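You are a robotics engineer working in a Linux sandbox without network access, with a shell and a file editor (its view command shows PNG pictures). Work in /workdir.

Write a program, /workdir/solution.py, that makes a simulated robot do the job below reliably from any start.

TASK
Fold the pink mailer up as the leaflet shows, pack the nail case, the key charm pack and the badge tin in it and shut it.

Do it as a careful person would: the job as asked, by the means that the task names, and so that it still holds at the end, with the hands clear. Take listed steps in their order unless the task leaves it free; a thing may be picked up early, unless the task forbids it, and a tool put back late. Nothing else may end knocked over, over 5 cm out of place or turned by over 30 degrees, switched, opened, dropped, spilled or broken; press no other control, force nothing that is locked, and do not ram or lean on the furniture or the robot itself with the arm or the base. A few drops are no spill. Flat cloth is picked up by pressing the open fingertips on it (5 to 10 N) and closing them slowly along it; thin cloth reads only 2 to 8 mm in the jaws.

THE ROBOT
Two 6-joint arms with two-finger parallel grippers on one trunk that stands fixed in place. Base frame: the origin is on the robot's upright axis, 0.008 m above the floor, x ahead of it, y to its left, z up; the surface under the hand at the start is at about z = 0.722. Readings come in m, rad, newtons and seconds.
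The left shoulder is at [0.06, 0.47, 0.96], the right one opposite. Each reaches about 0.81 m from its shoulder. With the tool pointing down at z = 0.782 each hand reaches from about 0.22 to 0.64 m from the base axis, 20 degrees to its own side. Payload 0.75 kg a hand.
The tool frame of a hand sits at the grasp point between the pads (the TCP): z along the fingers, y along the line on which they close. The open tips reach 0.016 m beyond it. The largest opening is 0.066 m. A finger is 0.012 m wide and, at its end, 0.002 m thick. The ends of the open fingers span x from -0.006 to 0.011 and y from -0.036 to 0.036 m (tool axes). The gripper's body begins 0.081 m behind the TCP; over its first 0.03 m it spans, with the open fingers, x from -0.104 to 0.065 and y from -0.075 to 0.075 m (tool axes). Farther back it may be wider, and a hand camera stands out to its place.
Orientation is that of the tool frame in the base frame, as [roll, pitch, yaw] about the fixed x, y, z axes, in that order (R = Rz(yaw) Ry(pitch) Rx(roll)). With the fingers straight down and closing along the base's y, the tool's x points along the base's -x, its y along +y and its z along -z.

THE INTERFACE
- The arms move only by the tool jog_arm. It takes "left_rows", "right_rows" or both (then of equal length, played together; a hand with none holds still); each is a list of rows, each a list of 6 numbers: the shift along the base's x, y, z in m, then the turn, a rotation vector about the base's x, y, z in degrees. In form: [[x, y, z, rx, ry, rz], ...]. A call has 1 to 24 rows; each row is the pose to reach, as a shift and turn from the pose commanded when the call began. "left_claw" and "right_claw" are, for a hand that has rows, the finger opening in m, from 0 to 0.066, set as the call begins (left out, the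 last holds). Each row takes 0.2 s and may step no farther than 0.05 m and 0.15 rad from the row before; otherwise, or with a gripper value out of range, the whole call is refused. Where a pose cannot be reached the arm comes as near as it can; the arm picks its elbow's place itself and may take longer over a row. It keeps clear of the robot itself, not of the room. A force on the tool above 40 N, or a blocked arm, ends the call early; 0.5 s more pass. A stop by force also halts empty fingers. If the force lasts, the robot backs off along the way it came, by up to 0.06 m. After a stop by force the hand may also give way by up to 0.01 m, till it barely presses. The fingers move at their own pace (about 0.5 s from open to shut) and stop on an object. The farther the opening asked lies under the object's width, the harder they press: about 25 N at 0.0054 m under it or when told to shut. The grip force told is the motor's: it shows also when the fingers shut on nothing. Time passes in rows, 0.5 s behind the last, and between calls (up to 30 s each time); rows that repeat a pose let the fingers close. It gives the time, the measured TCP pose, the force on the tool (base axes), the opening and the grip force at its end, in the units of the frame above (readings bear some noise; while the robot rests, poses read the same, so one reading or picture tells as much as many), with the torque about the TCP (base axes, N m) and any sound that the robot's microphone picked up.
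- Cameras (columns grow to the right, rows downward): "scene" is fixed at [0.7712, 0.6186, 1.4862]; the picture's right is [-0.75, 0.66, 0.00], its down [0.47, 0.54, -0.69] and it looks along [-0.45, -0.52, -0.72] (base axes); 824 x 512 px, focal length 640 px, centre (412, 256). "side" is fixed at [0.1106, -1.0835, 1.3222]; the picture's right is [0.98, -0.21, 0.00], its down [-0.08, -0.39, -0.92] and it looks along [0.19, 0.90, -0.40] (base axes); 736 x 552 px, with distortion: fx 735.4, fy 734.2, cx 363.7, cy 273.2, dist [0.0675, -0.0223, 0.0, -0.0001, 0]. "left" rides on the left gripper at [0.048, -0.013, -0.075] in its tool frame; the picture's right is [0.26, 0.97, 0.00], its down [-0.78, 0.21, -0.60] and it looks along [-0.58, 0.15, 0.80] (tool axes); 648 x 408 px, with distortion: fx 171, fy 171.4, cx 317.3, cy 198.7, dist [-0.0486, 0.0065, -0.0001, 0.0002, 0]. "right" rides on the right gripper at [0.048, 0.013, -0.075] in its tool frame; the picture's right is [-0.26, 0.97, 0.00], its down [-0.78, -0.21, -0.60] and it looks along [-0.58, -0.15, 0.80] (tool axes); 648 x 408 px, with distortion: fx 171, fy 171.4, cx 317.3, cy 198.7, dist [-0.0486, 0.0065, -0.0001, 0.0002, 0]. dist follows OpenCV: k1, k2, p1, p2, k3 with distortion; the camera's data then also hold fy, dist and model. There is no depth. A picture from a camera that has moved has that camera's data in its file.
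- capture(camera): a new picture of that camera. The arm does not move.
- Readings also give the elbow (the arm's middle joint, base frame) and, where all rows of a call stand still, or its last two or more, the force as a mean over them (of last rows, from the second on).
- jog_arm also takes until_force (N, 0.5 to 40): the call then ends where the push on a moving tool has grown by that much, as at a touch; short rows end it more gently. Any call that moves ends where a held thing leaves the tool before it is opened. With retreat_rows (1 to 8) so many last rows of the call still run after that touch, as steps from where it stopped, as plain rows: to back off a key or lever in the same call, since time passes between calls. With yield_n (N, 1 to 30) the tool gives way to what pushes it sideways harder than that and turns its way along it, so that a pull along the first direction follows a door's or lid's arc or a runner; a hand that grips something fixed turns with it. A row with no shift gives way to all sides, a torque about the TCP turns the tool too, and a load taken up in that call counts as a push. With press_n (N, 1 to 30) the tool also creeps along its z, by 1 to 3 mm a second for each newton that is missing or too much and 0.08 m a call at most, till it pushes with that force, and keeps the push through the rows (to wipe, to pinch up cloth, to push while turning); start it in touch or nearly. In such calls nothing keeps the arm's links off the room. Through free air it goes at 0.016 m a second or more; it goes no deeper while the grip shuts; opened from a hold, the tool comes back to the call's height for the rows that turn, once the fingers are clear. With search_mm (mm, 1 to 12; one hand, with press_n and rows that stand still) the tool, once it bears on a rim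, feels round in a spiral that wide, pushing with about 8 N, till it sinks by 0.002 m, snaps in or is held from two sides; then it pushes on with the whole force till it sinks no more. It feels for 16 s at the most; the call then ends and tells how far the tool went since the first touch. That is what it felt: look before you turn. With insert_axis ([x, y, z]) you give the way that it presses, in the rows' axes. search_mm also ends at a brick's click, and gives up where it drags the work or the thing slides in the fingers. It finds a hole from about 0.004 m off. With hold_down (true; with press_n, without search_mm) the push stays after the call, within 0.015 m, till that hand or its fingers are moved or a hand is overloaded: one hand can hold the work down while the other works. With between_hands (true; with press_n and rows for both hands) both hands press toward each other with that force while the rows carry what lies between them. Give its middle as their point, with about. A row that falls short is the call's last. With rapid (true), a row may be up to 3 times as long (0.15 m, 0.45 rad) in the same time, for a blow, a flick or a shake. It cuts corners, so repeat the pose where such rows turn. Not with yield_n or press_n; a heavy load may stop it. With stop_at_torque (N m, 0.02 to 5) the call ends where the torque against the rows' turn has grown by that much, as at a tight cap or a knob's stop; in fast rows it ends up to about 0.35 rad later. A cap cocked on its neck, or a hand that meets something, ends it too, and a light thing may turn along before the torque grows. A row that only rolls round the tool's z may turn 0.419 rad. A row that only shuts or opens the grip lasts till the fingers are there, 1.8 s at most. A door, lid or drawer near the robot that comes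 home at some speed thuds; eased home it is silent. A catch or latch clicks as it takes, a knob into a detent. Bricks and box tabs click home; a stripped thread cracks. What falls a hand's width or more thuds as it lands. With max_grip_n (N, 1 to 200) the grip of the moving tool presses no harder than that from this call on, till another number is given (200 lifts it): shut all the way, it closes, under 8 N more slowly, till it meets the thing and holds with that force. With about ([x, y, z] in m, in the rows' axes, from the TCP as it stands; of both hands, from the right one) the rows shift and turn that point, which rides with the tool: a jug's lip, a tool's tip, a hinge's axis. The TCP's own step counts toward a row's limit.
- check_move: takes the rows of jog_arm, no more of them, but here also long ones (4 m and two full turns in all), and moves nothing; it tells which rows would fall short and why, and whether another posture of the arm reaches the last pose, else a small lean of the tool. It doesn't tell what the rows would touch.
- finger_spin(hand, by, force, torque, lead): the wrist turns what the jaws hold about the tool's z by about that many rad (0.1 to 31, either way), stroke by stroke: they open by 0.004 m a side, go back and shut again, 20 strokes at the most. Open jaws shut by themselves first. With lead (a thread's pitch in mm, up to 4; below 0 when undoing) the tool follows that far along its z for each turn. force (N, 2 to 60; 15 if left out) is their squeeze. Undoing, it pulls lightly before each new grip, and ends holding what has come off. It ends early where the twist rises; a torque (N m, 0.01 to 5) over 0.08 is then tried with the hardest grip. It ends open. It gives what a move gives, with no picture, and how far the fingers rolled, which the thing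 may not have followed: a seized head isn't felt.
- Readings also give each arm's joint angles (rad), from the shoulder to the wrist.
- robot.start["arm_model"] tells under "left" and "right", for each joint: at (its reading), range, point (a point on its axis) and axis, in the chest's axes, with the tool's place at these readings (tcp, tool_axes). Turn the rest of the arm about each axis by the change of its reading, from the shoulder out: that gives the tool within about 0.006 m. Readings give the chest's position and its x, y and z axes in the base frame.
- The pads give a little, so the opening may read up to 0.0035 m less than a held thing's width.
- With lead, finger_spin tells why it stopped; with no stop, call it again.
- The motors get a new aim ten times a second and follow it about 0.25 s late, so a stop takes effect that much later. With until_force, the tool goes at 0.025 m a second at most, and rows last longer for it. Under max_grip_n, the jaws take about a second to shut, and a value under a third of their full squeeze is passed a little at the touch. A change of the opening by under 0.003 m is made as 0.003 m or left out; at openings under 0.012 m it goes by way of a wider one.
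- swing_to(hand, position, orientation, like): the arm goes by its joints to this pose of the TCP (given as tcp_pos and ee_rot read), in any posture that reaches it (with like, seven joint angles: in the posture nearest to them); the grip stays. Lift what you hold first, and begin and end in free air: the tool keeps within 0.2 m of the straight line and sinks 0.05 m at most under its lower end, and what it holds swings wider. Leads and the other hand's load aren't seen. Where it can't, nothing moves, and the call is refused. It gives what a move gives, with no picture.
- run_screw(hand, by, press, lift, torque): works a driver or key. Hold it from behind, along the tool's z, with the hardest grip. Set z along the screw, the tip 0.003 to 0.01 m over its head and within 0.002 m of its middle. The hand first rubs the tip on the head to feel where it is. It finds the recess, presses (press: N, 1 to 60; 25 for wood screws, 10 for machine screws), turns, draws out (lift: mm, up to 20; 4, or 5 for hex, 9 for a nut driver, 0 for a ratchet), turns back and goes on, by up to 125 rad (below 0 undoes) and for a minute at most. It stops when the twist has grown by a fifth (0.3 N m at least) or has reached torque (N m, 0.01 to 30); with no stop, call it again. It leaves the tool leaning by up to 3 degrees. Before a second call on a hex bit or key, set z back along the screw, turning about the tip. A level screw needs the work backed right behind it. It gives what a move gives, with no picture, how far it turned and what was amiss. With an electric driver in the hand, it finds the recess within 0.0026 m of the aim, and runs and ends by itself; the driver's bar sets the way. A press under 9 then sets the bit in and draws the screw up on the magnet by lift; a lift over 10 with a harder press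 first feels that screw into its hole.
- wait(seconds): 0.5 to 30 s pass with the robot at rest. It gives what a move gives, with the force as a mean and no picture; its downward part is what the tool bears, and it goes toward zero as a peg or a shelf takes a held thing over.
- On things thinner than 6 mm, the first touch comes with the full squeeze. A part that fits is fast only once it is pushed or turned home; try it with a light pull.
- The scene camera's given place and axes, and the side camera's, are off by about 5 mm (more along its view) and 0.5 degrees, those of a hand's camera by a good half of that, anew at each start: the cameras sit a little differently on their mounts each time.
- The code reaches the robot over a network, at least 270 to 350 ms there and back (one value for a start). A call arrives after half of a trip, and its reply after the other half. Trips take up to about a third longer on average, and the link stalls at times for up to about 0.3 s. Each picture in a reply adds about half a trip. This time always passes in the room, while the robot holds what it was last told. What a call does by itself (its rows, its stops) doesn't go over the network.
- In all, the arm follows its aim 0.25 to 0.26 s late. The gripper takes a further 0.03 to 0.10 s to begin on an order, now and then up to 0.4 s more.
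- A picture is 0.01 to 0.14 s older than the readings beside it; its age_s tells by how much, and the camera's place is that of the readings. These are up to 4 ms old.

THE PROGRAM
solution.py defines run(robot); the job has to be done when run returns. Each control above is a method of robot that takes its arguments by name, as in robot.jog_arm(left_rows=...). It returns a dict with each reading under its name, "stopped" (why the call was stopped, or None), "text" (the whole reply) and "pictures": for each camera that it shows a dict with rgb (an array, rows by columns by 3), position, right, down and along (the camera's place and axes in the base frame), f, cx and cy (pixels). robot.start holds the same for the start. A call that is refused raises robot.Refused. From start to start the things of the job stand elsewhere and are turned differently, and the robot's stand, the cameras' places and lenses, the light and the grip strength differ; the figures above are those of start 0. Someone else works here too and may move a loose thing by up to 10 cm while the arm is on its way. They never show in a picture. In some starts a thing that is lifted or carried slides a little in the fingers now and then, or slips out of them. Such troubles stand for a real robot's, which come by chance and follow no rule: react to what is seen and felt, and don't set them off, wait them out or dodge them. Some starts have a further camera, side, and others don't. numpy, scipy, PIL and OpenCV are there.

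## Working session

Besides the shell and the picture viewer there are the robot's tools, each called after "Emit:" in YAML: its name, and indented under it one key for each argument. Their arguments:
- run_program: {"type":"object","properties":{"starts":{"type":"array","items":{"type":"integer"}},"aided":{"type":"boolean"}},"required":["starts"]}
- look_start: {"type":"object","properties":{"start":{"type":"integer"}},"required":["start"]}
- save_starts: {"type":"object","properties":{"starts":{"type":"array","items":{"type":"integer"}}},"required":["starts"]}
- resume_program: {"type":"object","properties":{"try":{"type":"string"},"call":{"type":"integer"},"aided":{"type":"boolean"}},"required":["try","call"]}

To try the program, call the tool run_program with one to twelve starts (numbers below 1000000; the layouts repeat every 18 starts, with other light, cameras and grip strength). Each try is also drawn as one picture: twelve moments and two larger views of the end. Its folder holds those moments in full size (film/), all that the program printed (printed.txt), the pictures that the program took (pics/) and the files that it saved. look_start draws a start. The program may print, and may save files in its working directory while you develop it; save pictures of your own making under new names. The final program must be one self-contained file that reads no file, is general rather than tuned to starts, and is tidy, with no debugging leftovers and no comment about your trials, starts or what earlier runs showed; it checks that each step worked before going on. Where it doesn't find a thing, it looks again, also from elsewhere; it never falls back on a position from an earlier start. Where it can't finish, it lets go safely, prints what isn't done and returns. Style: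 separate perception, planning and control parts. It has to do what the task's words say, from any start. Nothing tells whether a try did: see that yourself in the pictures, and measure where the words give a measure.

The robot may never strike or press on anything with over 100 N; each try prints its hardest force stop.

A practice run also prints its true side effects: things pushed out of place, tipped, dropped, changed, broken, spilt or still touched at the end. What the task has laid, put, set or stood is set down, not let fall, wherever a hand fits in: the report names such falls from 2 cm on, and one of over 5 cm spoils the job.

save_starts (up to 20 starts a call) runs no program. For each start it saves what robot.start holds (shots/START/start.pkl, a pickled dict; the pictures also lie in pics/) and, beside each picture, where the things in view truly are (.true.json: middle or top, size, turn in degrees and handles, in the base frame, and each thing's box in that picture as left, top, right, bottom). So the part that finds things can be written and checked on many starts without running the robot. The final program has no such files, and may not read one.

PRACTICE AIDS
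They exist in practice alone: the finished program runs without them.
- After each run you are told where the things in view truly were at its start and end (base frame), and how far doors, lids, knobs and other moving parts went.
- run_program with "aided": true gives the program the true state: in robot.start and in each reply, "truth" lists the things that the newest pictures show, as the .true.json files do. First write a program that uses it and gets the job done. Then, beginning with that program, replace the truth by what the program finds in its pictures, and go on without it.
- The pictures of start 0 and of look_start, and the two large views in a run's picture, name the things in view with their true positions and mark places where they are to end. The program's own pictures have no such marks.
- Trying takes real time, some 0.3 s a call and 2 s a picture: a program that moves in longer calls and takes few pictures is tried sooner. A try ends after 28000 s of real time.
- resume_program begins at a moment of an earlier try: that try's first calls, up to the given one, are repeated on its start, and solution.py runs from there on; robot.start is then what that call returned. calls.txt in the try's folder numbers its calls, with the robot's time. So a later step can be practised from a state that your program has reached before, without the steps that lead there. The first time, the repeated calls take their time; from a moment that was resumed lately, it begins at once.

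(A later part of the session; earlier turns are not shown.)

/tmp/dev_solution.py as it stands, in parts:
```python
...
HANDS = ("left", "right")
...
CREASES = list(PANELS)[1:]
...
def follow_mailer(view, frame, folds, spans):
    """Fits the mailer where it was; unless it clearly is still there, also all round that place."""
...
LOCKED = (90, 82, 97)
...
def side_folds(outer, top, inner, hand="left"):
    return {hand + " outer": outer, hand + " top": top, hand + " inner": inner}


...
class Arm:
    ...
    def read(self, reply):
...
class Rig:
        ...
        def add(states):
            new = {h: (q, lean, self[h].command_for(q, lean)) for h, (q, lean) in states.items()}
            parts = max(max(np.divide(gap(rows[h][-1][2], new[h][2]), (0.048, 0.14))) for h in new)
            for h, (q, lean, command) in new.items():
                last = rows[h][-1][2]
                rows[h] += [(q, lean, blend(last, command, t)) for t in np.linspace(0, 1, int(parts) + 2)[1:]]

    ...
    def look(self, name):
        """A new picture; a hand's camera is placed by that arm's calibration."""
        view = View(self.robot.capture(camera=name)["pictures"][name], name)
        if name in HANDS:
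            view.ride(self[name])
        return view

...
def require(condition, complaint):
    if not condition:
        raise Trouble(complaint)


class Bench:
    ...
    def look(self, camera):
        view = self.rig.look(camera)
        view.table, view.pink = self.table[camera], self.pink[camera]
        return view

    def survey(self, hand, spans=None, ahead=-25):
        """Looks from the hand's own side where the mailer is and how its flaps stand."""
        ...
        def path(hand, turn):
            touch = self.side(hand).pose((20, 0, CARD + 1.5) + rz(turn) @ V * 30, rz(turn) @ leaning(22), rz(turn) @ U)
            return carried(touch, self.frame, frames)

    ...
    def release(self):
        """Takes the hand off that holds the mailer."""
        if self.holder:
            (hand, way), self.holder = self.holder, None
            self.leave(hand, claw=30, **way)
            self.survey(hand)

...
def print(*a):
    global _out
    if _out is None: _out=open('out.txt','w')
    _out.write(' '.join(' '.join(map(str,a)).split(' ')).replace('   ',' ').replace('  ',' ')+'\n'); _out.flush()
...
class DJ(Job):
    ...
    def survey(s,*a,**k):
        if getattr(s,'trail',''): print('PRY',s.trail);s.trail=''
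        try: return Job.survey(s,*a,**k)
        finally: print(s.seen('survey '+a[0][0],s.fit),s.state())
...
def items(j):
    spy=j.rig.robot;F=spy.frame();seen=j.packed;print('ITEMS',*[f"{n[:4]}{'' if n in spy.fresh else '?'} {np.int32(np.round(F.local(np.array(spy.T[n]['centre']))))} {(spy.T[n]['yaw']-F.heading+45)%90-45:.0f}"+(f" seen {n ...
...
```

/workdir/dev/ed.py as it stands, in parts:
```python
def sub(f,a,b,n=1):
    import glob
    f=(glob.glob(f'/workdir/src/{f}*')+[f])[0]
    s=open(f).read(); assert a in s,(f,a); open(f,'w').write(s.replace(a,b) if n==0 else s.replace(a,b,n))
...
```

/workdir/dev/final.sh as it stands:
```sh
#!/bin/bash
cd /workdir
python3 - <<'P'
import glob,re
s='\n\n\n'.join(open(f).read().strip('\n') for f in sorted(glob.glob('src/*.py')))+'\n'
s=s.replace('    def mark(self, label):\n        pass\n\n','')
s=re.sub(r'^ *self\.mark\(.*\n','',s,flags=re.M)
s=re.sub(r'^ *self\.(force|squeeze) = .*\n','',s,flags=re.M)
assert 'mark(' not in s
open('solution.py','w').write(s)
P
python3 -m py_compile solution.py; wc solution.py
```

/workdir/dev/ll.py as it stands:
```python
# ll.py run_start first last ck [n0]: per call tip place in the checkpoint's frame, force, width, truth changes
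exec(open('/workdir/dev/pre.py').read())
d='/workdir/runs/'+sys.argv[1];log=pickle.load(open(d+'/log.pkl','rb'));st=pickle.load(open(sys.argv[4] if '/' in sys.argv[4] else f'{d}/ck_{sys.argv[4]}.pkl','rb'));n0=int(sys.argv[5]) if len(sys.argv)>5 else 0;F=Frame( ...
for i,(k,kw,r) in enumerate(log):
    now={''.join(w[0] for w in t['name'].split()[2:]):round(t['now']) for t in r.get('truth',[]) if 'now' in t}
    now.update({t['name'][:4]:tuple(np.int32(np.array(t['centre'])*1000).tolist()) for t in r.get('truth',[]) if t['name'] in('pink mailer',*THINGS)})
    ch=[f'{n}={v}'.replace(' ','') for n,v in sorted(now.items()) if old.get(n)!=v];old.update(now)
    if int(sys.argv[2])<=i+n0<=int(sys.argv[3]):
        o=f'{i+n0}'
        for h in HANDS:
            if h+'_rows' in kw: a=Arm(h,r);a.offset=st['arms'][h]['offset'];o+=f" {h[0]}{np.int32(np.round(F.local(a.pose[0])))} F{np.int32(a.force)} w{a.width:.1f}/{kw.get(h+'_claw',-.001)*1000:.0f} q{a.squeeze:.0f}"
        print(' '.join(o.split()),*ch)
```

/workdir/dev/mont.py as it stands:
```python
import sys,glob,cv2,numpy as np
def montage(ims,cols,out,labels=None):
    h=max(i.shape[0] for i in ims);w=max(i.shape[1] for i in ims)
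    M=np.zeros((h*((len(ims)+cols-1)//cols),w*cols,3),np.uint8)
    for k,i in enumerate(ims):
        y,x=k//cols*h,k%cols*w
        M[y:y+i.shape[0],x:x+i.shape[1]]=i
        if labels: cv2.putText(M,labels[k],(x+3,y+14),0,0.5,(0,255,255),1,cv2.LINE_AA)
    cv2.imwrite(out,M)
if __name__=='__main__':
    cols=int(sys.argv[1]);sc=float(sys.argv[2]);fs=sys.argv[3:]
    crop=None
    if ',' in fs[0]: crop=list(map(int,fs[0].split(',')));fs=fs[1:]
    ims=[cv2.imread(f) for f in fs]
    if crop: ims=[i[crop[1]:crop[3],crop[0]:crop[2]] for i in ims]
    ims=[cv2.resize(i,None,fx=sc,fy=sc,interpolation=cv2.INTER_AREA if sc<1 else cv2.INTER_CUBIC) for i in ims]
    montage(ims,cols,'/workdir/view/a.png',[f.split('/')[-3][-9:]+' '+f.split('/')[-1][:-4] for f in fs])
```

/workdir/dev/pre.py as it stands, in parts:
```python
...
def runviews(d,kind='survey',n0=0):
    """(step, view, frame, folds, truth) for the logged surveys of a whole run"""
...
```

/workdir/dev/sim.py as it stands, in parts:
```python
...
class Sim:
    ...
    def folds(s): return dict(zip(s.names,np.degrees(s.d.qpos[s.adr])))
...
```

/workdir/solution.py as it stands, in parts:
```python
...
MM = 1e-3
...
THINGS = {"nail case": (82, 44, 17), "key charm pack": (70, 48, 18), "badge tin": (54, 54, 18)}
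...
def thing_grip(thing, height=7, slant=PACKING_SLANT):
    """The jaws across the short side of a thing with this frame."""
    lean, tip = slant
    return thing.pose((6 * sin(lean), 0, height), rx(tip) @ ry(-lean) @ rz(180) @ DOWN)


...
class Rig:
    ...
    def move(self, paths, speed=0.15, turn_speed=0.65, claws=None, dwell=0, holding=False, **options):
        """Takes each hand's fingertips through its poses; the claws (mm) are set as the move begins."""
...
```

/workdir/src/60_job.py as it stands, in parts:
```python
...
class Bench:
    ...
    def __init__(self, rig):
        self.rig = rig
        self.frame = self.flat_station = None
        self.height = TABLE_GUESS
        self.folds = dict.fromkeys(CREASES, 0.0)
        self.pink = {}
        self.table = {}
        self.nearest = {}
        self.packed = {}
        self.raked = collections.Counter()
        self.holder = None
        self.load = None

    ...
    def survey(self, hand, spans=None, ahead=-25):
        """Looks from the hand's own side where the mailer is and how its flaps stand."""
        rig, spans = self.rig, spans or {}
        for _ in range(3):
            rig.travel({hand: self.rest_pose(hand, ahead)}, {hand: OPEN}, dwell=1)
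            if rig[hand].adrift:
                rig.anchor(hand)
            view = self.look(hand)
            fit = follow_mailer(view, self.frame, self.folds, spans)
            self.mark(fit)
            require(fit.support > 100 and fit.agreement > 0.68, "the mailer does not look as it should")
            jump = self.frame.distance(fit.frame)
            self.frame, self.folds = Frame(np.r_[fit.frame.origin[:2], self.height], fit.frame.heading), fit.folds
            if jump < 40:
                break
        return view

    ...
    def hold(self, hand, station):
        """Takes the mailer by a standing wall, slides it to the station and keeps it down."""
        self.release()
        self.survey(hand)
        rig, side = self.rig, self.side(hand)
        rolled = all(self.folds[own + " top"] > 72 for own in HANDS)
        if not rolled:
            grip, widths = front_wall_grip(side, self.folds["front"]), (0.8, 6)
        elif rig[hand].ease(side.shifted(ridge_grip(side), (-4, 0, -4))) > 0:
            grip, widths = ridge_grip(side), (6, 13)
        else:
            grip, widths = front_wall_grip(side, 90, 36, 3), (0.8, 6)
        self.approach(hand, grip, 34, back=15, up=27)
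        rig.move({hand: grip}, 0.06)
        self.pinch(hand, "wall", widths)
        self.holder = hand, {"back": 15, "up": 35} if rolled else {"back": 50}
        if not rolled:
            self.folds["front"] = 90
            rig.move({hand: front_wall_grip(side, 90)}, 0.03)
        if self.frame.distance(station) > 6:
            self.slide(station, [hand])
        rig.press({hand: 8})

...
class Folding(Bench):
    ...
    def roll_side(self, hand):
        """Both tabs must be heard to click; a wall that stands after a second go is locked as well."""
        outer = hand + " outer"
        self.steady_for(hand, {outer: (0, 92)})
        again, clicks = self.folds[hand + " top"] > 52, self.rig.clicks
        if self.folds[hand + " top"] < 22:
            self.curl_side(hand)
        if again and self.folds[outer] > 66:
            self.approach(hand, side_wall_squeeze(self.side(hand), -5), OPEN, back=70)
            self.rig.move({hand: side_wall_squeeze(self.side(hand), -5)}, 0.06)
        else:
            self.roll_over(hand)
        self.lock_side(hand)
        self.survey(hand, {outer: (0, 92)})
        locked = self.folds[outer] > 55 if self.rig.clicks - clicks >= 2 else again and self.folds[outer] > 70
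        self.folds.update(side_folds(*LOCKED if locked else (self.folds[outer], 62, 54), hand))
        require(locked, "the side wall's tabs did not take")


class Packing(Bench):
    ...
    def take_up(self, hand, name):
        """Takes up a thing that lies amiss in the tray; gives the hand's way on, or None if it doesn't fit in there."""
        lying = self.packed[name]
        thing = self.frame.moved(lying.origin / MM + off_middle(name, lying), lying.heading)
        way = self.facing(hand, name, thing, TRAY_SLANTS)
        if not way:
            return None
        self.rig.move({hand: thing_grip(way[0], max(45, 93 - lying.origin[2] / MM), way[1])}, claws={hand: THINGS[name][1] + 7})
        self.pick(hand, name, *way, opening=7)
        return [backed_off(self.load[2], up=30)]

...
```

```bash
cd /workdir && cat dev/flaps.py; cat dev/pre.py; cat dev/devlib.py | head -120
```

```text
exec(open('/workdir/dev/pre.py').read())
for d in sorted(glob.glob('/workdir/runs/'+sys.argv[1]+'_*')):
    out=[];seen={}
    for st,v,F,f,T in runviews(d):
        if (st,v.name) in ((9,'left'),(10,'right'),(16,'left'),(17,'right')): seen.setdefault(st,[]).append((v,F,f))
    for st,l in seen.items():
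        for v,F,f in l[-2:]:
            g={**f,'back':84 if st<12 else 90}
            for n in ([v.name+' wing'] if st>12 else [v.name+' front ear',v.name+' back ear']):
                a=flap_angle(v,F,g,n);s=np.array(flap_angle.all);o=s[abs(np.arange(-10,111,3)-a)>18].max()
                out.append(f"{f.get(n,0):.0f}>{a}({s.max()*100:.0f}/{o*100:.0f})")
    print(d[-2:],*out)
import sys,pickle,glob,json,time,numpy as np
exec(''.join(open(f).read() for f in sorted(glob.glob('/workdir/src/*.py'))))
np.set_printoptions(precision=1,suppress=True,linewidth=170)
sys.path.insert(0,'/workdir/dev')
from mont import montage
def logviews(d,names=HANDS):
    log=pickle.load(open(d+'/log.pkl','rb'));last=log[0][2]
    for i,(k,kw,r) in enumerate(log):
        if k!='capture': last=r;continue
        h=kw['camera']
        if h in names:
            v=View(r['pictures'][h],h);v.n=i;v.truth=r.get('truth')
            if h in HANDS: a=Arm(h,last);v.ride(a);v.width=a.width
            yield v
def draw(v,F,folds,col=(0,255,255),im=None):
    im=v.rgb[...,::-1].copy() if im is None else im;r,t=stacked_frames(folds)
    for p in v.project(F.world(np.einsum('nij,nj->ni',r[RIM_PANELS],RIM_POINTS)+t[RIM_PANELS])):
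        if np.isfinite(p).all() and 0<=p[0]<im.shape[1]-1 and 0<=p[1]<im.shape[0]-1: im[int(p[1]+.5),int(p[0]+.5)]=col
    return im
def calviews(d,st,names=HANDS):
    for v in logviews(d,names):
        if v.name in HANDS:
            a=st['arms'][v.name];v.place,v.axes=v.carried(a['offset'],a['mount']);p,R=forward(v.name,v.q+a['offset']);v.tip=p+R@TIP
        yield v
def short(folds,lim=1.5): return ' '.join((''.join(w[0] for w in n.split()) if ' ' in n else n)+f'={a:.0f}' for n,a in folds.items() if abs(a)>lim)


def runviews(d,kind='survey',n0=0):
    """(step, view, frame, folds, truth) for the logged surveys of a whole run"""
    log=pickle.load(open(d+'/log.pkl','rb'));step=0;want={}
    for l in open(d+'/out.txt'):
        w=l.split()
        if w and w[0]=='STEP': step=int(w[1])+1
        elif len(w)>1 and w[1]==kind: want[int(w[0])]=step
    T={}
    for i,(k,kw,r) in enumerate(log):
        T.update({t['name']:t for t in r.get('truth',[])})
        if k!='capture': last=r
        elif i+n0 in want and want[i+n0]>3:
            st=pickle.load(open(f'{d}/ck_{want[i+n0]-1}.pkl','rb'));h=kw['camera'];a=Arm(h,last);a.offset,a.mount=st['arms'][h]['offset'],st['arms'][h]['mount']
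            v=View(r['pictures'][h],h);v.ride(a);v.table,v.pink,v.n,v.tip=st['job']['table'][h],st['job']['pink'][h],i+n0,a.pose[0];m=T['pink mailer'];s3=pickle.load(open(f'{d}/ck_3.pkl','rb'));m3=s3['T']['pink mailer']
            F=Frame(s3['F'][0]+np.r_[np.subtract(m['centre'],m3['centre'])[:2],0],s3['F'][1]+m['yaw']-m3['yaw'])
            yield want[i+n0],v,F,{n[12:].replace('lid wing','wing').replace('wall top','top').replace(' wall','').replace(' flap',''):t['now'] for n,t in T.items() if 'now' in t},dict(T)

# ---------------- development aids ----------------
import sys, pickle, os, traceback
np.set_printoptions(precision=1,suppress=True,linewidth=170)
_out=None
def print(*a):
    global _out
    if _out is None: _out=open('out.txt','w')
    _out.write(' '.join(' '.join(map(str,a)).split(' ')).replace('   ',' ').replace('  ',' ')+'\n'); _out.flush()
class Spy:
    def __init__(s,robot):
        s.robot=robot; s.start=robot.start; s.Refused=robot.Refused; s.log=[('start',{},robot.start)]; s.T={}; s.n=0; s.take(robot.start)
    def take(s,r):
        s.fresh={t['name']:t for t in r.get('truth',[])}; s.T.update(s.fresh)
    def __getattr__(s,k):
        def f(**kw):
            r=getattr(s.robot,k)(**kw); s.n+=1; s.log.append((k,kw,r)); s.take(r)
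            extra=[l for l in r['text'].split('\n') if not l.startswith(('time_s','left_','right_','chest','left joints','right joints','stops so','taken'))]
            if extra: print('NOTE',s.n,str(extra).replace('; the commanded pose is now the measured one',''))
            if k=='capture': cv2.imwrite(f"c{s.n:03d}_{kw['camera']}.png",r['pictures'][kw['camera']]['rgb'][...,::-1])
            return r
        return f
    def save(s): pickle.dump(s.log,open('log.pkl','wb'))
    def frame(s):
        m=s.T['pink mailer']; return Frame(np.r_[m['centre'][:2],m['foot_top_z'][0]],m['yaw']+90)
    def angles(s):
        m=s.T.get('pink mailer',{})
        return f"{m.get('centre')} y{m.get('yaw',0)+90} t{m.get('tilt')} "+' '.join(''.join(w[0] for w in n.split()[2:])+('=' if n in s.fresh else '~')+f"{t['now']:.0f}" for n,t in sorted(s.T.items()) if 'now' in t and abs(t['now'])>0.5)
def checkpoint(spy,rig,tag,**k):
    st=dict(arms={h:dict(vars(a)) for h,a in rig.arms.items()},T=spy.T,n=spy.n,**k)
    pickle.dump(st,open(f'ck_{tag}.pkl','wb'))
def restore(spy,rig):
    import base64
    st=pickle.loads(base64.b64decode(STATE))
    for h in HANDS: vars(rig[h]).update({'adrift':False,**st['arms'][h]})
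    spy.T=st['T']; spy.n=st['n']
    return st
def run(robot):
    spy=Spy(robot)
    try: main(spy)
    except Exception as e: print('EXC',repr(e),*[f'{x.name}:{x.lineno}' for x in traceback.extract_tb(e.__traceback__)][3:],'call',spy.n)
    finally: spy.save()
class DJ(Job):
    """job with truth for places; logs at marks"""
    quiet=('pry ','load');skip=();fit=None;cams=('scene',);old={}
    def state(s,full=False):
        if full: s.old={}
        spy=s.rig.robot;m=spy.T['pink mailer'];now={n:t['now'] for n,t in spy.T.items() if 'now' in t}
        ch=' '.join((''.join(w[0] for w in n.split()[2:]))+f'={a:.0f}' for n,a in sorted(now.items()) if abs(a-s.old.get(n,0))>1.5);s.old={n:a if abs(a-s.old.get(n,0))>1.5 else s.old.get(n,0) for n,a in now.items()}
        return f"({m['centre'][0]*1000:.0f},{m['centre'][1]*1000:.0f},{m['yaw']+90:.0f}{' tilt%d'%m['tilt'] if m['tilt'] else ''}){'' if 'pink mailer' in spy.fresh else '?'} {ch}"
    def mark(s,l):
        spy=s.rig.robot
        if isinstance(l,Fit): s.fit=tuple(l[1:3]);return
        if l.startswith(s.skip): return
        if l.startswith(s.quiet):
            s.trail=getattr(s,'trail','')+f"{l[4:].replace(' ','')}:{max((b.squeeze,b.width) for b in s.rig.arms.values() if b.push.any())[1]:.0f} ";return
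        if getattr(s,'trail',''): print('  ',s.trail);s.trail=''
        for c in s.cams:
            if c in HANDS or c in s.fixed: spy.capture(camera=c)
        print(spy.n,l,f"t{s.rig.reply['time_s']:.0f}",s.state(),'|',*[f"{h[0]} w{a.width:.0f} q{a.squeeze:.0f} F{np.int32(a.force)} e{np.int32(np.round((a.pose[0]-a.aimed[0])*1000))}" for h,a in s.rig.arms.items() if np.linalg.norm(s.frame.local(a.pose[0]))<265])
    def seen(s,tag,r):
        spy=s.rig.robot;T=truefolds(spy.fresh);F=spy.frame();return f"{spy.n} {tag} {r and np.round(r,2).tolist()} d{(s.frame.origin-F.origin)*1000} {s.frame.heading-F.heading:.1f} "+' '.join(f"{''.join(w[0] for w in n.split())}:{s.folds[n]:.0f}/{a:.0f}" for n,a in T.items() if abs(s.folds[n]-a)>6)
    def survey(s,*a,**k):
        if getattr(s,'trail',''): print('PRY',s.trail);s.trail=''
        try: return Job.survey(s,*a,**k)
        finally: print(s.seen('survey '+a[0][0],s.fit),s.state())
    def trim(s,*a,**k):
        try: return Job.trim(s,*a,**k)
        finally: print(s.seen('trim '+a[0][0],s.fit))
    def let_go(s):
        print('LETGO',s.rig.robot.n,*[f'{x.name}' for x in traceback.extract_tb(sys.exc_info()[2])][1:],s.state());Job.let_go(s)
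    def ck(s,tag): checkpoint(s.rig.robot,s.rig,tag,F=(s.frame.origin,s.frame.heading),FS=s.flat_station and s.flat_station.origin,job={k:v for k,v in vars(s).items() if k not in('rig','frame','skip','packed','flat_station')},packed={n:(f.origin,f.heading) for n,f in s.packed.items()})
def truefolds(T):
    return {n[12:].replace('lid wing','wing').replace('wall top','top').replace(' wall','').replace(' flap',''):t['now'] for n,t in T.items() if 'now' in t}
def begin(spy,cls=None):
    rig=Rig(spy);j=(cls or DJ)(rig);j.done=0;j.fixed=['scene']
    if 'STATE' in globals():
        st=restore(spy,rig);j.frame=Frame(*st['F']);vars(j).update(st['job']);j.flat_station=Frame(st['FS'],0) if st.get('FS') is not None else None;j.packed={n:Frame(*f) for n,f in st.get('packed',{}).items()}
    return j
def go(j,last=99):
    for i,(name,step,*args) in enumerate(j.steps()):
        if j.done<=i<last:
            if not j.attempt(name,step,*args): print('EXC gave up',name,j.state(full=True));return
            j.done=i+1;print('STEP',i,name,f"t{j.rig.reply['time_s']:.0f}",j.state(full=True),'call',j.rig.robot.n);j.ck(str(i))
            if 'pack' in name: items(j)
def items(j):
    spy=j.rig.robot;F=spy.frame();seen=j.packed;print('ITEMS',*[f"{n[:4]}{'' if n in spy.fresh else '?'} {np.int32(np.round(F.local(np.array(spy.T[n]['centre']))))} {(spy.T[n]['yaw']-F.heading+45)%90-45:.0f}"+(f" seen {np.int32(np.round(seen[n].origin[:2]*1000))} {(seen[n].heading+45)%90-45:.0f};" if seen.get(n) else ';') for n in THINGS if n in spy.T])
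def refresh(j,n):
    """after a resume at another call than the checkpoint's (hands in free air)"""
    j.rig.robot.n=n;j.rig.note(j.rig.robot.start);j.rig.robot.take(j.rig.robot.start);j.holder=None
    for h in HANDS: j.rig[h].take_over();j.rig.anchor(h)
```

```bash
cd /workdir && for d in runs/04[4679]_* runs/05[12]_*; do echo -n "$d: "; awk '/^STEP 9 /,/^STEP 12 /' $d/out.txt | grep -o "^[0-9]* survey.*fw=[0-9]*" | sed 's/ survey \([lr]\).*fw=/\1:/' | tr '\n' ' '; echo; done
```

```text
runs/044_start0: 323r:78 334r:89 
runs/044_start25: 276r:79 287r:89 
runs/044_start28: 
runs/044_start3: 393r:78 404r:89 
runs/044_start31: 315r:79 326r:89 
runs/044_start32: 333r:79 344r:89 
runs/046_start37: 275r:77 286r:89 
runs/046_start38: 271r:77 282r:90 
runs/046_start39: 255r:76 266r:89 
runs/046_start45: 246r:77 257r:90 
runs/046_start46: 321r:76 332r:90 
runs/046_start52: 322r:77 333r:89 
runs/047_start58: 309r:77 320r:89 
runs/047_start59: 318r:84 329r:90 
runs/047_start60: 291r:76 302r:89 341l:77 350r:89 
runs/047_start66: 271r:77 282r:90 337l:77 345r:89 364l:77 372r:89 391l:77 400r:89 
runs/049_start100: 319r:77 330r:90 
runs/049_start101: 
runs/049_start106: 295r:77 306r:89 
runs/049_start112: 271r:77 282r:89 
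runs/049_start113: 265r:77 276r:90 
runs/049_start60: 308r:76 319r:89 374l:77 382r:89 
runs/051_start126: 295r:76 306r:89 
runs/051_start127: 293r:75 304r:90 
runs/051_start128: 298r:76 309r:89 
runs/051_start129: 275r:75 286r:89 
runs/051_start130: 299r:75 310r:87 382l:90 
runs/051_start131: 321r:75 332r:89 
runs/051_start133: 272r:75 283r:89 
runs/051_start135: 277r:75 288r:90 
runs/051_start136: 302r:76 313r:90 
runs/052_start126: 303r:76 326l:58 
runs/052_start127: 276r:75 287r:89 
runs/052_start128: 315r:75 326r:89 
runs/052_start129: 271r:75 282r:89 
runs/052_start130: 299r:75 310r:89 
runs/052_start131: 289r:76 300r:87 369l:90 
```

```bash
cd /workdir && cat > dev/front.py <<'E'
exec(open('/workdir/dev/pre.py').read())
for d in sorted(glob.glob('/workdir/runs/'+sys.argv[1]+'_*')):
    out=[]
    vs=[x for x in runviews(d) if x[0] in (9,10,11) and x[3].get('front',0)<85]
    for st,v,F,f,T in vs[:5]:
        g={n:f.get(n,0) for n in CREASES}
        r=[follow_mailer(v,F,{**g,'front':a},sp).folds['front'] for a,sp in ((90,{}),(77,{}),(77,{'front':(40,100)}))]
        out.append(f"{st}{v.name[0]} {f['front']:.0f}>{r[0]:.0f}/{r[1]:.0f}/{r[2]:.0f}")
    print(d[-12:],*out,sep='  ',flush=True)
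E
timeout 550 python3 dev/front.py '05[12]'
```

```text
051_start126  9r 74>76/75/75  10r 76>76/76/75  10l 76>90/76/76
051_start127  9r 74>76/75/75  10r 75>77/76/76  10l 75>90/76/76
051_start128  9r 74>76/76/75  10r 76>77/76/76  10l 76>90/76/76
051_start129  9r 75>76/76/76  10r 75>77/76/76  10l 75>90/76/76
051_start130  9r 74>75/74/74  10r 75>76/75/75  10l 75>90/75/75
051_start131  9r 74>91/75/75  10r 75>76/76/76  10l 75>90/76/76
051_start133  9r 75>76/76/76  10r 75>77/76/76  10l 75>90/76/76
051_start135  9r 75>90/76/76  10r 75>77/76/76  10l 75>90/76/76
051_start136  9r 75>77/76/76  10r 76>77/76/76  10l 76>90/76/76
052_start126  9r 74>91/75/75  10r 76>90/75/75  10l 76>90/76/76  10l 58>91/76/60  10l 58>91/76/59
052_start127  9r 74>76/75/75  10r 75>76/76/76  10l 75>90/75/75
052_start128  9r 74>76/75/75  10r 75>77/76/76  10l 75>90/76/76
052_start129  9r 75>76/76/75  10r 75>77/76/76  10l 75>90/76/76
052_start130  9r 74>75/75/75  10r 75>76/75/75  10l 75>90/76/75
052_start131  9r 74>76/75/75  10r 76>76/76/76  10l 76>90/76/76
```

```bash
cd /workdir && python3 - <<'E'
import sys; sys.path.insert(0,'dev')
from ed import *
sub('60','''        self.release()
        self.survey(hand)
        rig, side = self.rig, self.side(hand)
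        rolled = all(self.folds[own + " top"] > 72 for own in HANDS)
''','''        self.release()
        rolled = all(self.folds[own + " top"] > 72 for own in HANDS)
        self.survey(hand, None if rolled else {"front": (40, 100)})
        rig, side = self.rig, self.side(hand)
''')
E
sed -i "s/if x\[0\] in (9,10,11) and x\[3\].get('front',0)<85/if x[0] in (11,12)/; s/vs\[:5\]/vs[2:7]/; s/((90,{}),(77,{}),(77,/((90,{}),(90,{}),(90,/" dev/front.py; timeout 300 python3 dev/front.py '05[2]'
cat > dev/ckf.py <<'E'
exec(open('/workdir/dev/pre.py').read())
import collections
acc=collections.defaultdict(list)
for d in sorted(glob.glob('/workdir/runs/'+sys.argv[1]+'_*')):
    for i in range(5,19):
        try: st=pickle.load(open(f'{d}/ck_{i}.pkl','rb'))
        except Exception: continue
        T={n[12:].replace('lid wing','wing').replace('wall top','top').replace(' wall','').replace(' flap',''):t['now'] for n,t in st['T'].items() if 'now' in t}
        for n,a in T.items():
            if abs(st['job']['folds'][n]-a)>6: acc[i,n].append(f"{st['job']['folds'][n]:.0f}/{a:.0f}")
for k in sorted(acc): print(k,len(acc[k]),*acc[k][:8])
E
python3 dev/ckf.py '0[45][129]'
```

```text
052_start126
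052_start127  11r 89>90/90/90  12l 89>90/90/89  12r 89>90/90/90  12l 90>90/90/89  12l 90>90/90/90
052_start128  11r 90>90/90/90  12l 90>90/90/90  12r 90>91/91/91  12l 90>90/90/90  12l 90>90/90/90
052_start129  11r 90>90/90/90  12l 90>90/90/90  12r 90>91/91/91  12l 90>90/90/90  12l 90>91/91/91
052_start130  11r 89>90/90/90  12l 89>90/90/90  12r 89>90/90/90  12l 90>90/90/90  12l 90>91/91/91
052_start131  11r 88>89/89/88  12l 88>89/89/89  12r 88>89/89/89  12l 90>90/90/90  12l 90>91/91/91
(5, 'right back ear') 8 -0/-14 -0/-15 0/-12 -0/-14 2/-15 -1/-14 6/-15 -5/-15
(6, 'right back ear') 8 -0/-14 -0/-15 0/-12 -1/-14 2/-14 -1/-14 6/-15 -5/-14
(7, 'right back ear') 8 -0/-14 -0/-15 0/-12 -1/-14 2/-14 -1/-14 6/-15 -6/-14
(8, 'right back ear') 8 -0/-14 -1/-15 0/-12 -1/-14 2/-14 -1/-13 6/-15 -7/-14
(9, 'right back ear') 8 -0/-14 -1/-15 0/-12 -1/-14 2/-14 -1/-13 6/-15 -8/-14
(10, 'left front ear') 2 95/84 92/84
(11, 'left front ear') 2 95/84 92/84
(11, 'right back ear') 1 84/90
(11, 'right top') 1 82/88
(12, 'right back ear') 5 83/90 82/90 83/90 83/90 83/90
(12, 'right top') 3 81/88 81/87 81/88
(13, 'left back ear') 2 83/90 83/90
(13, 'left top') 1 81/88
(13, 'right back ear') 13 83/90 83/90 83/90 83/90 83/90 83/90 82/90 83/90
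(13, 'right top') 4 81/88 78/86 81/87 79/88
(14, 'left back ear') 2 82/90 83/90
(14, 'left top') 1 80/88
(14, 'right back ear') 13 83/90 83/90 83/90 83/90 83/90 82/90 83/90 83/90
(14, 'right top') 2 81/88 77/86
(15, 'left back ear') 3 83/90 83/90 83/90
(15, 'left top') 1 80/88
(15, 'right back ear') 12 83/90 83/90 83/90 83/90 83/90 81/90 83/90 82/90
(15, 'right top') 3 80/88 76/86 80/87
(16, 'left back ear') 2 83/90 83/90
(16, 'left top') 2 81/87 80/88
(16, 'right back ear') 14 82/90 83/90 82/90 83/90 83/90 83/90 81/90 83/90
(16, 'right top') 3 79/88 75/87 79/88
(16, 'tuck') 1 36/55
(17, 'left back ear') 3 83/90 83/90 84/90
(17, 'left top') 4 80/88 79/87 79/88 76/82
(17, 'right back ear') 13 82/90 83/90 83/90 83/90 83/90 83/90 81/90 83/90
(17, 'right front ear') 1 83/90
(17, 'right top') 3 79/87 74/86 79/87
(17, 'right wing') 1 93/87
(17, 'tuck') 2 36/54 36/55
(18, 'left back ear') 11 83/90 83/90 83/90 83/90 83/90 83/90 83/90 83/90
(18, 'left front ear') 1 82/90
(18, 'left top') 3 79/87 78/86 77/87
(18, 'left wing') 4 83/89 82/89 81/89 83/89
(18, 'lid') 3 84/91 85/91 85/91
(18, 'right back ear') 7 83/90 83/90 83/90 82/90 83/90 83/90 83/90
(18, 'right front ear') 1 83/90
(18, 'right top') 5 78/86 77/88 77/88 72/86 77/87
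(18, 'right wing') 2 83/89 82/89
(18, 'tuck') 1 98/88
```

```bash
cd /workdir && python3 - <<'E'
import sys; sys.path.insert(0,'dev')
from ed import *
sub('60','''        rolled = all(self.folds[own + " top"] > 72 for own in HANDS)
''','''        rolled = len(self.locked) == len(HANDS)
''')
sub('60','''        self.packed = {}
''','''        self.locked = set()
        self.packed = {}
''')
sub('60','''        require(locked, "the side wall's tabs did not take")
''','''        require(locked, "the side wall's tabs did not take")
        self.locked.add(hand)
''')
sub('60','''            view = self.look(hand)
            fit = follow_mailer(view, self.frame, self.folds, spans)
''','''            for own in self.locked:
                self.folds.update(side_folds(*LOCKED, own))
            view = self.look(hand)
            fit = follow_mailer(view, self.frame, self.folds, spans)
''')
E
cat dev/f; cat dev/e24.py; ls runs/052_start130 | grep -v png | head -40; for s in 052_start129 052_start130 051_start131 049_start60; do echo == $s; awk '/^STEP 12 /,/^STEP 13 /' runs/$s/out.txt | grep -v "survey\|trim" | cut -c1-220; done
```

```text
#!/bin/bash
cd /workdir; for d in runs/$1_*$2; do echo "== $d"; grep -E '^(EXC|Could|PROV|FELL|[0-9]+ raked)' $d/out.txt | grep -v 'provoked slip' | sed -E 's/; the commanded pose is now the measured one//; s/Could not (pack the [a-z ]*|shut the lid): //; s/PROVOKE/P/; s/EXC gave up.*/GAVE UP/; s/.*fingers do not fit.*/(rake)/; s/the (nail case|key charm pack|badge tin) //' | grep -v '(rake)' | cut -c1-100 | uniq -c | sed 's/^ *//; s/^1 //'; done
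DROPS={27:(88,60,60),-17:(125,86,75),-15:(110,78,0),11:(70,40,92),-16:(92,125,40),1:(78,70,82),10:(60,0,128),66:(84,-15,68)}
class P(DJ):
    todo={}
    def where(s,name):
        spy=s.rig.robot;F=spy.frame();t=spy.T[name]
        return f"{name[:4]}{'' if name in spy.fresh else '?'} {np.int32(np.round(F.local(np.array(t['centre']))))} yaw {(t['yaw']-F.heading+90)%180-90:.0f} tilt {t.get('tilt')}"
    def inspect(s,hand):
        DJ.inspect(s,hand)
        if getattr(s,'dropped',None): print('FELL',s.rig.robot.n,s.where(s.dropped),'seen',s.dropped in s.packed and np.int32(s.packed[s.dropped].origin*1000));s.dropped=None
    def fetch(s,name):
        hand,path=DJ.fetch(s,name)
        v=s.todo.pop(name,0)
        if v:
            print('PROVOKE',name,v,s.rig.robot.n);s.dropped=name
            s.rig.move({hand:[path[0],s.over_tray(v*SIDE[hand],76,np.interp(v,(28,160),(-4,-14)))]},0.12,holding=True)
            s.rig.claw(hand,THINGS[name][1]+3,max_grip_n=200);s.rig.claw(hand,66);raise Trouble('provoked slip')
        return hand,path
    def rake(s,name):
        s.dropped=name;DJ.rake(s,name)
    def attempt(s,what,*a):
        ok=DJ.attempt(s,what,*a)
        return ok
TRIES=6
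def main(spy):
    j=begin(spy,P);h=round(spy.frame().heading)
    j.skip=('wall g','tuck g','back ear g','lowered','side flap g','front','ear','curl','roll','wing')+(() if h==-5 else ('lid',))
    j.todo=dict(zip(THINGS,DROPS.get(h,())));go(j)
calls.txt
ck_0.pkl
ck_1.pkl
ck_10.pkl
ck_11.pkl
ck_12.pkl
ck_13.pkl
ck_14.pkl
ck_15.pkl
ck_16.pkl
ck_17.pkl
ck_18.pkl
ck_2.pkl
ck_3.pkl
ck_4.pkl
ck_5.pkl
ck_6.pkl
ck_7.pkl
ck_8.pkl
ck_9.pkl
film
log.pkl
out.txt
pics
printed.txt
solution.py
== 052_start129
STEP 12 roll the left side over and lock it t815 (393,6,4) bw=89 fw=90 lbe=90 lfe=90 liw=98 low=90 lwt=81 rbe=90 rfe=90 riw=99 row=90 rwt=81 call 384
408 beside 0.95 t858 (393,6,4) | r w43 q12 F[-7 -8 4] e[ 0 -1 1]
PROVOKE nail case 70 408
Could not pack the nail case: provoked slip.
LETGO 411 pack fetch (393,6,4) 
FELL 428 nail [ -9 -67 12] yaw 0 tilt 0 seen [ -7 -66 3]
435 pinned t908 (393,5,4) | l w15 q6 F[ 3 -3 13] e[0 1 0] r w66 q0 F[ 9 12 0] e[0 0 0]
NOTE 440 ["stopped in row 20 (right hand): the force on the tool changed by as much as was asked; the commanded pose now lies on the row's line, as far along as the tool got"]
443 raked t930 (393,5,4) | l w15 q7 F[ 0 -1 18] e[0 1 0] r w0 q26 F[ -9 -18 11] e[ 0 -3 0]
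Could not pack the nail case: the nail case lay where the fingers do not fit round it.
LETGO 445 pack (393,5,4) 
FELL 462 nail [ 4 -37 12] yaw 0 tilt 0 seen [ 4 -37 3]
STEP 13 pack the nail case t990 (393,5,4) bw=89 fw=90 lbe=90 lfe=90 liw=98 low=90 lwt=82 rbe=90 rfe=90 riw=99 row=90 rwt=81 call 473
== 052_start130
STEP 12 roll the left side over and lock it t874 (393,0,3) bw=89 fw=90 lbe=90 lfe=90 liw=98 low=90 lwt=81 rbe=90 rfe=90 riw=98 row=90 rwt=81 call 412
NOTE 436 ['stopped in row 19 (right hand): the held thing left the tool']
Could not pack the nail case: stopped in row 19 (right hand): the held thing left the tool; the commanded pose is now the measured one.
LETGO 436 pack fetch fetch travel move (394,0,3) 
468 beside 0.96 t996 (394,0,3) | r w43 q12 F[ 8 8 -8] e[-1 0 -1]
PROVOKE nail case 92 468
Could not pack the nail case: provoked slip.
LETGO 471 pack fetch (394,0,3) 
FELL 488 nail [ -9 -45 12] yaw 0 tilt 180 seen [ -8 -46 3]
STEP 13 pack the nail case t1052 (390,0,2)? bw=89 fw=90 lbe=90 lfe=90 liw=98 low=90 lwt=81 rbe=90 rfe=90 riw=98 row=90 rwt=81 call 499
== 051_start131
STEP 12 roll the left side over and lock it t896 (397,6,3) bw=89 fw=90 lbe=90 lfe=90 liw=92 low=90 lwt=88 rbe=90 rfe=90 riw=99 row=90 rwt=80 call 440
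465 beside 0.95 t941 (397,6,3) | r w43 q14 F[10 8 -8] e[ 1 -1 0]
PROVOKE nail case 80 465
Could not pack the nail case: provoked slip.
LETGO 468 pack fetch (397,6,3) 
FELL 485 nail [-12 -48 11] yaw 2 tilt 0 seen [-10 -48 3]
STEP 13 pack the nail case t997 (391,5,2) bw=89 fw=90 lbe=90 lfe=90 liw=92 low=90 lwt=88 rbe=90 rfe=90 riw=99 row=90 rwt=80 call 496
== 049_start60
STEP 12 roll the left side over and lock it t963 (402,7,3) bw=89 fw=90 lbe=90 lfe=90 liw=93 low=90 lwt=86 rbe=90 rfe=90 riw=98 row=90 rwt=81 call 455
482 beside 0.91 t1017 (402,7,3) | r w43 q12 F[-9 -9 6] e[-1 -2 1]
PROVOKE tray nail case 482
Could not pack the nail case: provoked slip.
LETGO 484 pack fetch (402,7,3) 
STEP 13 pack the nail case t1092 (403,3,6) bw=89 fw=90 lbe=90 lfe=90 liw=93 low=90 lwt=86 rbe=90 rfe=90 riw=98 row=90 rwt=81 call 517
```

```bash
cd /workdir && python3 dev/ll.py 052_start129 408 411 13; python3 dev/ll.py 052_start129 462 473 13;echo; python3 dev/ll.py 052_start130 468 471 13; python3 dev/ll.py 052_start130 488 499 13; echo;  python3 dev/ll.py 051_start131 465 468 13; python3 dev/ll.py 051_start131 485 496 13; echo; python3 dev/ll.py 049_start60 482 485 13; python3 dev/ll.py 049_start60 503 517 13; grep -h ITEMS runs/052_start129/out.txt runs/052_start130/out.txt runs/051_start131/out.txt runs/049_start60/out.txt
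```

```text
408
409 r[ -6 -70 84] F[ -9 -15 0] w43.3/-1 q12 nail=(388,-64,821)
410 r[ -6 -69 84] F[ -8 -15 0] w47.3/47 q0 nail=(389,-61,748)
411 r[ -6 -69 84] F[-5 -9 1] w66.0/66 q0
462
463 r[ 7 -37 93] F[11 21 -4] w51.0/51 q0
464 r[ 8 -38 10] F[1 1 4] w51.0/51 q0
465 r[ 8 -38 10] F[-4 -6 5] w43.3/0 q12 nail=(400,-31,748)
466 r[ 6 -39 18] F[ 5 9 -8] w43.3/-1 q12 nail=(397,-32,756)
467 r[ 1 -52 31] F[1 6 4] w43.3/-1 q12 nail=(393,-45,768)
468 r[ 5 -56 18] F[1 5 4] w43.3/-1 q12 nail=(398,-49,755)
469 r[ 4 -58 14] F[ -9 -16 4] w48.3/48 q0 nail=(398,-51,748)
470 r[-15 -33 85] F[ 0 -2 -8] w48.3/-1 q0
471 r[-18 -1 112] F[10 23 -2] w66.0/66 q0
472
473 r[ -18 -194 177] F[11 12 0] w66.0/-1 q0

468
469 r[ -2 -92 86] F[ -8 -12 1] w43.4/-1 q13 nail=(389,-91,813)
470 r[ -1 -91 87] F[-5 -9 3] w47.3/47 q0 nail=(387,-45,740)
471 r[ -1 -91 87] F[-1 -3 3] w66.1/66 q0
488
489 r[ 12 -46 95] F[-11 -19 1] w51.0/51 q0
490 r[ 14 -46 13] F[-10 -16 5] w51.0/51 q0
491 r[ 14 -44 12] F[ -8 -15 4] w44.8/0 q12 nail=(386,-43,740)
492 r[ 12 -48 19] F[10 19 -8] w44.8/-1 q12 nail=(383,-46,747)
493 r[ 10 -51 31] F[0 3 4] w44.8/-1 q12 nail=(382,-49,759) pink=(390,0,730)
494 r[ 14 -56 17] F[-1 -2 5] w44.8/-1 q12 nail=(387,-54,745)
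495 r[ 14 -56 17] F[-2 -2 4] w47.9/48 q0
496 r[ -6 -33 85] F[ 1 0 -7] w47.9/-1 q0
497 r[-16 -1 112] F[ 8 18 -2] w65.8/66 q0
498
499 r[ -18 -193 177] F[ 9 11 -1] w65.8/-1 q0

465
466 r[-13 -82 84] F[ -8 -14 1] w43.3/-1 q13 nail=(379,-76,804)
467 r[-13 -83 83] F[-3 -5 0] w47.4/47 q0 nail=(388,-43,732)
468 r[-13 -81 83] F[0 1 0] w65.9/66 q0
485
486 r[ 13 -46 96] F[-12 -21 0] w51.1/51 q0
487 r[ 14 -47 12] F[-11 -18 7] w51.1/51 q0
488 r[ 15 -45 11] F[-6 -9 5] w45.1/0 q14 nail=(388,-40,732)
489 r[ 13 -48 18] F[12 19 -9] w45.1/-1 q13 nail=(386,-43,739)
490 r[ 13 -50 31] F[2 5 4] w45.1/-1 q13 nail=(385,-44,751) pink=(391,5,722)
491 r[ 17 -55 17] F[1 3 4] w45.1/-1 q13 nail=(390,-49,737)
492 r[ 16 -55 15] F[2 4 0] w48.1/48 q0 nail=(389,-50,732)
493 r[ -4 -33 84] F[ 1 1 -8] w48.1/-1 q0
494 r[-13 0 109] F[12 25 -3] w65.9/66 q0
495
496 r[ -17 -193 176] F[11 12 0] w65.9/-1 q0

482
483 r[ -6 -16 31] F[-11 -15 7] w43.5/-1 q14 nail=(392,-14,760)
484 r[ -6 -16 29] F[-7 -9 5] w56.3/56 q0 nail=(392,-15,743)
485 r[ -15 -301 85] F[14 7 -5] w56.3/-1 q0 nail=(395,-18,743) pink=(405,4,733) rlw=-1
503
504 r[ -15 -197 175] F[13 12 -1] w66.1/-1 q0
505 r[-16 -1 110] F[-11 -22 0] w66.1/66 q0
506
507 r[ 6 -20 92] F[13 21 -3] w51.0/51 q0
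508 r[ 7 -20 9] F[-7 -9 5] w51.0/51 q0
509 r[ 8 -19 9] F[-3 -4 4] w43.2/0 q13 nail=(397,-19,743)
510 r[ 6 -20 16] F[ 5 10 -9] w43.2/-1 q13 nail=(395,-20,750)
511 r[ 8 -50 32] F[2 4 4] w43.2/-1 q14 nail=(399,-46,767) pink=(403,3,733)
512 r[ 11 -55 19] F[2 5 5] w43.2/-1 q13 nail=(403,-50,753)
513 r[ 12 -55 18] F[0 1 4] w48.4/48 q0 nail=(403,-52,743)
514 r[ -8 -32 84] F[-1 -3 -8] w48.4/-1 q0
515 r[-17 0 111] F[12 25 -3] w66.1/66 q0
516
517 r[ -17 -195 175] F[12 13 0] w66.1/-1 q0
ITEMS nail [ 1 -56 12] -1 seen [ 1 -57] -0; key [ 46 -318 9] 33; badg [-117 451 9] 13;
ITEMS nail [ 1 -56 12] -1 seen [ 1 -58] -0; key [-8 55 12] -1 seen [-5 53] -3; badg [-117 451 9] 13;
ITEMS nail? [ -5 -54 17] 0 seen [ -5 -58] 1; key ? [ 56 -510 9] -8; badg? [ 82 304 9] -14;
ITEMS nail [ -5 -55 12] 1 seen [ -5 -53] 1; key [-2 53 12] 0 seen [ 0 54] 0; badg [ 61 311 9] -11;
ITEMS nail [ -5 -55 12] 1 seen [ -4 -56] 1; key [-2 53 12] 0 seen [ 0 55] 0; badg [-1 -4 12] -44 seen [ 0 -2] 0;
ITEMS nail [ -4 -55 11] 2 seen [ -4 -54] 2; key [ 82 -504 9] -5; badg [-36 306 9] -38;
ITEMS nail [ -4 -55 11] 2 seen [ -3 -55] 2; key [-2 53 12] 1 seen [ 0 52] -0; badg [-36 305 9] -38;
ITEMS nail [ -4 -55 11] 2 seen [ -4 -53] 3; key [-2 53 12] 1 seen [-1 56] 1; badg [-26 61 30] 9 seen [-26 68] -2;
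ITEMS nail [ -6 -55 12] -3 seen [ -5 -57] -2; key [ 92 -341 9] -7; badg [ 60 388 9] 40;
ITEMS nail [ -6 -55 12] -3 seen [ -5 -58] -2; key [ 0 55 12] 0 seen [ 0 56] 1; badg [ 60 388 9] 40;
ITEMS nail [ -6 -55 12] -3 seen [ -5 -58] -1; key [ 0 55 12] 0 seen [ 0 56] 1; badg [ 3 -2 12] 0 seen [ 4 -3] -5;
```

```bash
cd /workdir && python3 - <<'E'
import sys; sys.path.insert(0,'dev')
from ed import *
sub('60','''        self.rig.move({hand: thing_grip(way[0], max(45, 93 - lying.origin[2] / MM), way[1])}, claws={hand: THINGS[name][1] + 7})
''','''        above = max(45, 93 - lying.origin[2] / MM)
        self.rig.move({hand: thing_grip(way[0], above, way[1])}, claws={hand: THINGS[name][1] + 7})
''')
E
dev/final.sh; awk 'length>120' solution.py; python3 -c "import solution"; python3 -m pyflakes solution.py 2>/dev/null; cat /tmp/d1.py 2>/dev/null | head -40; cat dev/dry.py | head -60
```

```text
  2168  12666 102949 solution.py
exec(open('/workdir/dev/dry.py').read())
def require(c,m): pass
DryJob.feel=lambda s,*a,**k:None
_d=dry
def dry(at,folds,f,z=.722):
    def g(j): j.height=z; j.flat_station=j.station("left",np.clip(at[0]-.08,.325,.34),.01,0); f(j)
    return _d(at,folds,g,z=z)
L=[(.271,.04,27),(.37,.096,-17),(.249,-.12,-15),(.429,0,11),(.324,-.076,-16),(.304,-.131,1),(.29,.016,10),(.271,-.224,-5),(.322,.01,2),(.353,.04,-39),(.393,-.059,66),(.329,-.038,-2),(.333,.034,18),(.331,-.068,-27),(.346,-.045,77),(.375,-.093,-35),(.391,-.03,63),(.44,.213,81)]
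if __name__=='__main__':
  for i,at in enumerate(L): print(i,dry(at,{},lambda j:j.square_blank(),z=.715))
# kinematic dry run: dry((x,y,heading),folds,lambda j:...) -> joint margins
exec(open('/workdir/dev/pre.py').read())
class Dry:
    class Refused(Exception): pass
    def __init__(s):
        s.q={h:inverse(h,np.array([.33,SIDE[h]*.33,.98]),DOWN) for h in HANDS};s.start=s.reply()
    def reply(s):
        r=dict(stopped=None,text='',time_s=0)
        for h,q in s.q.items():
            p,R=forward(h,q);r.update({h+'_joint angles':np.insert(q,2,0),h+'_tcp_pos':p,h+'_ee_rot':Rotation.from_matrix(R).as_euler('xyz'),h+'_grip_width':.066,h+'_finger_force':0,h+'_ft_force':np.zeros(3)})
        return r
    def wait(s,seconds): return s.reply()
    def swing_to(s,hand,position,orientation,like=None):
        if like: s.q[hand]=np.delete(like,2)*0+inverse(hand,*forward(hand,s.q[hand]),np.sign(like[5]))
        return s.reply()
class DryRig(Rig):
    def play(s,rows,options):
        s.t+=.2*max(map(len,rows.values()))+.85
        for h,own in rows.items():
            s.qs[h]+=[r[0] for r in own];s[h].aim,s[h].lean,s[h].command=own[-1];s[h].slack=False;s.robot.q[h]=own[-1][0]
        s.note(s.robot.reply());return ''
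class DryJob(Job):
    def survey(s,h,*a,**k): s.rig.travel({h:s.rest_pose(h)})
    def trim(s,*a,**k): pass
def dry(at,folds,f,z=.722):
    rig=DryRig(Dry());rig.qs={h:[] for h in HANDS};rig.t=0;j=DryJob(rig);j.frame=Frame((*at[:2],z),at[2]);j.folds.update(folds)
    try: f(j)
    except Trouble as e: return str(e)
    out=f't{rig.t:.0f}'
    for h,q in rig.qs.items():
        if q: q=np.degrees(q);out+=f' {h[0]}: sh<{q[:,1].max():.0f} el>{q[:,2].min():.0f} q4<{abs(q[:,3]).max():.0f} wr {abs(q[:,4]).min():.0f}..{abs(q[:,4]).max():.0f} q6<{abs(q[:,5]).max():.0f}'
    return out
_j=Arm.joints
def joints(s,p):
    r=_j(s,p);q=inverse(s.hand,p[0]-p[1]@TIP,p[1],s.bent);joints.last=joints.last[-1:]+[None if q is None else np.int32(np.degrees(q))]
    if r is None: joints.bad=joints.last[-1]
    return r
Arm.joints=joints;joints.last=[];joints.bad=0
_dry=dry
def dry(at,folds,f,**k):
    def g(j):
        joints.bad=0
        try: f(j)
        except Trouble as e:
            import traceback;raise Trouble(f"{e} bad {joints.bad} last {joints.last} {[x.name+':'+str(x.lineno) for x in traceback.extract_tb(e.__traceback__)][2:]}".replace('array','').replace(', dtype=int32',''))
    return _dry(at,folds,g,**k)
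```

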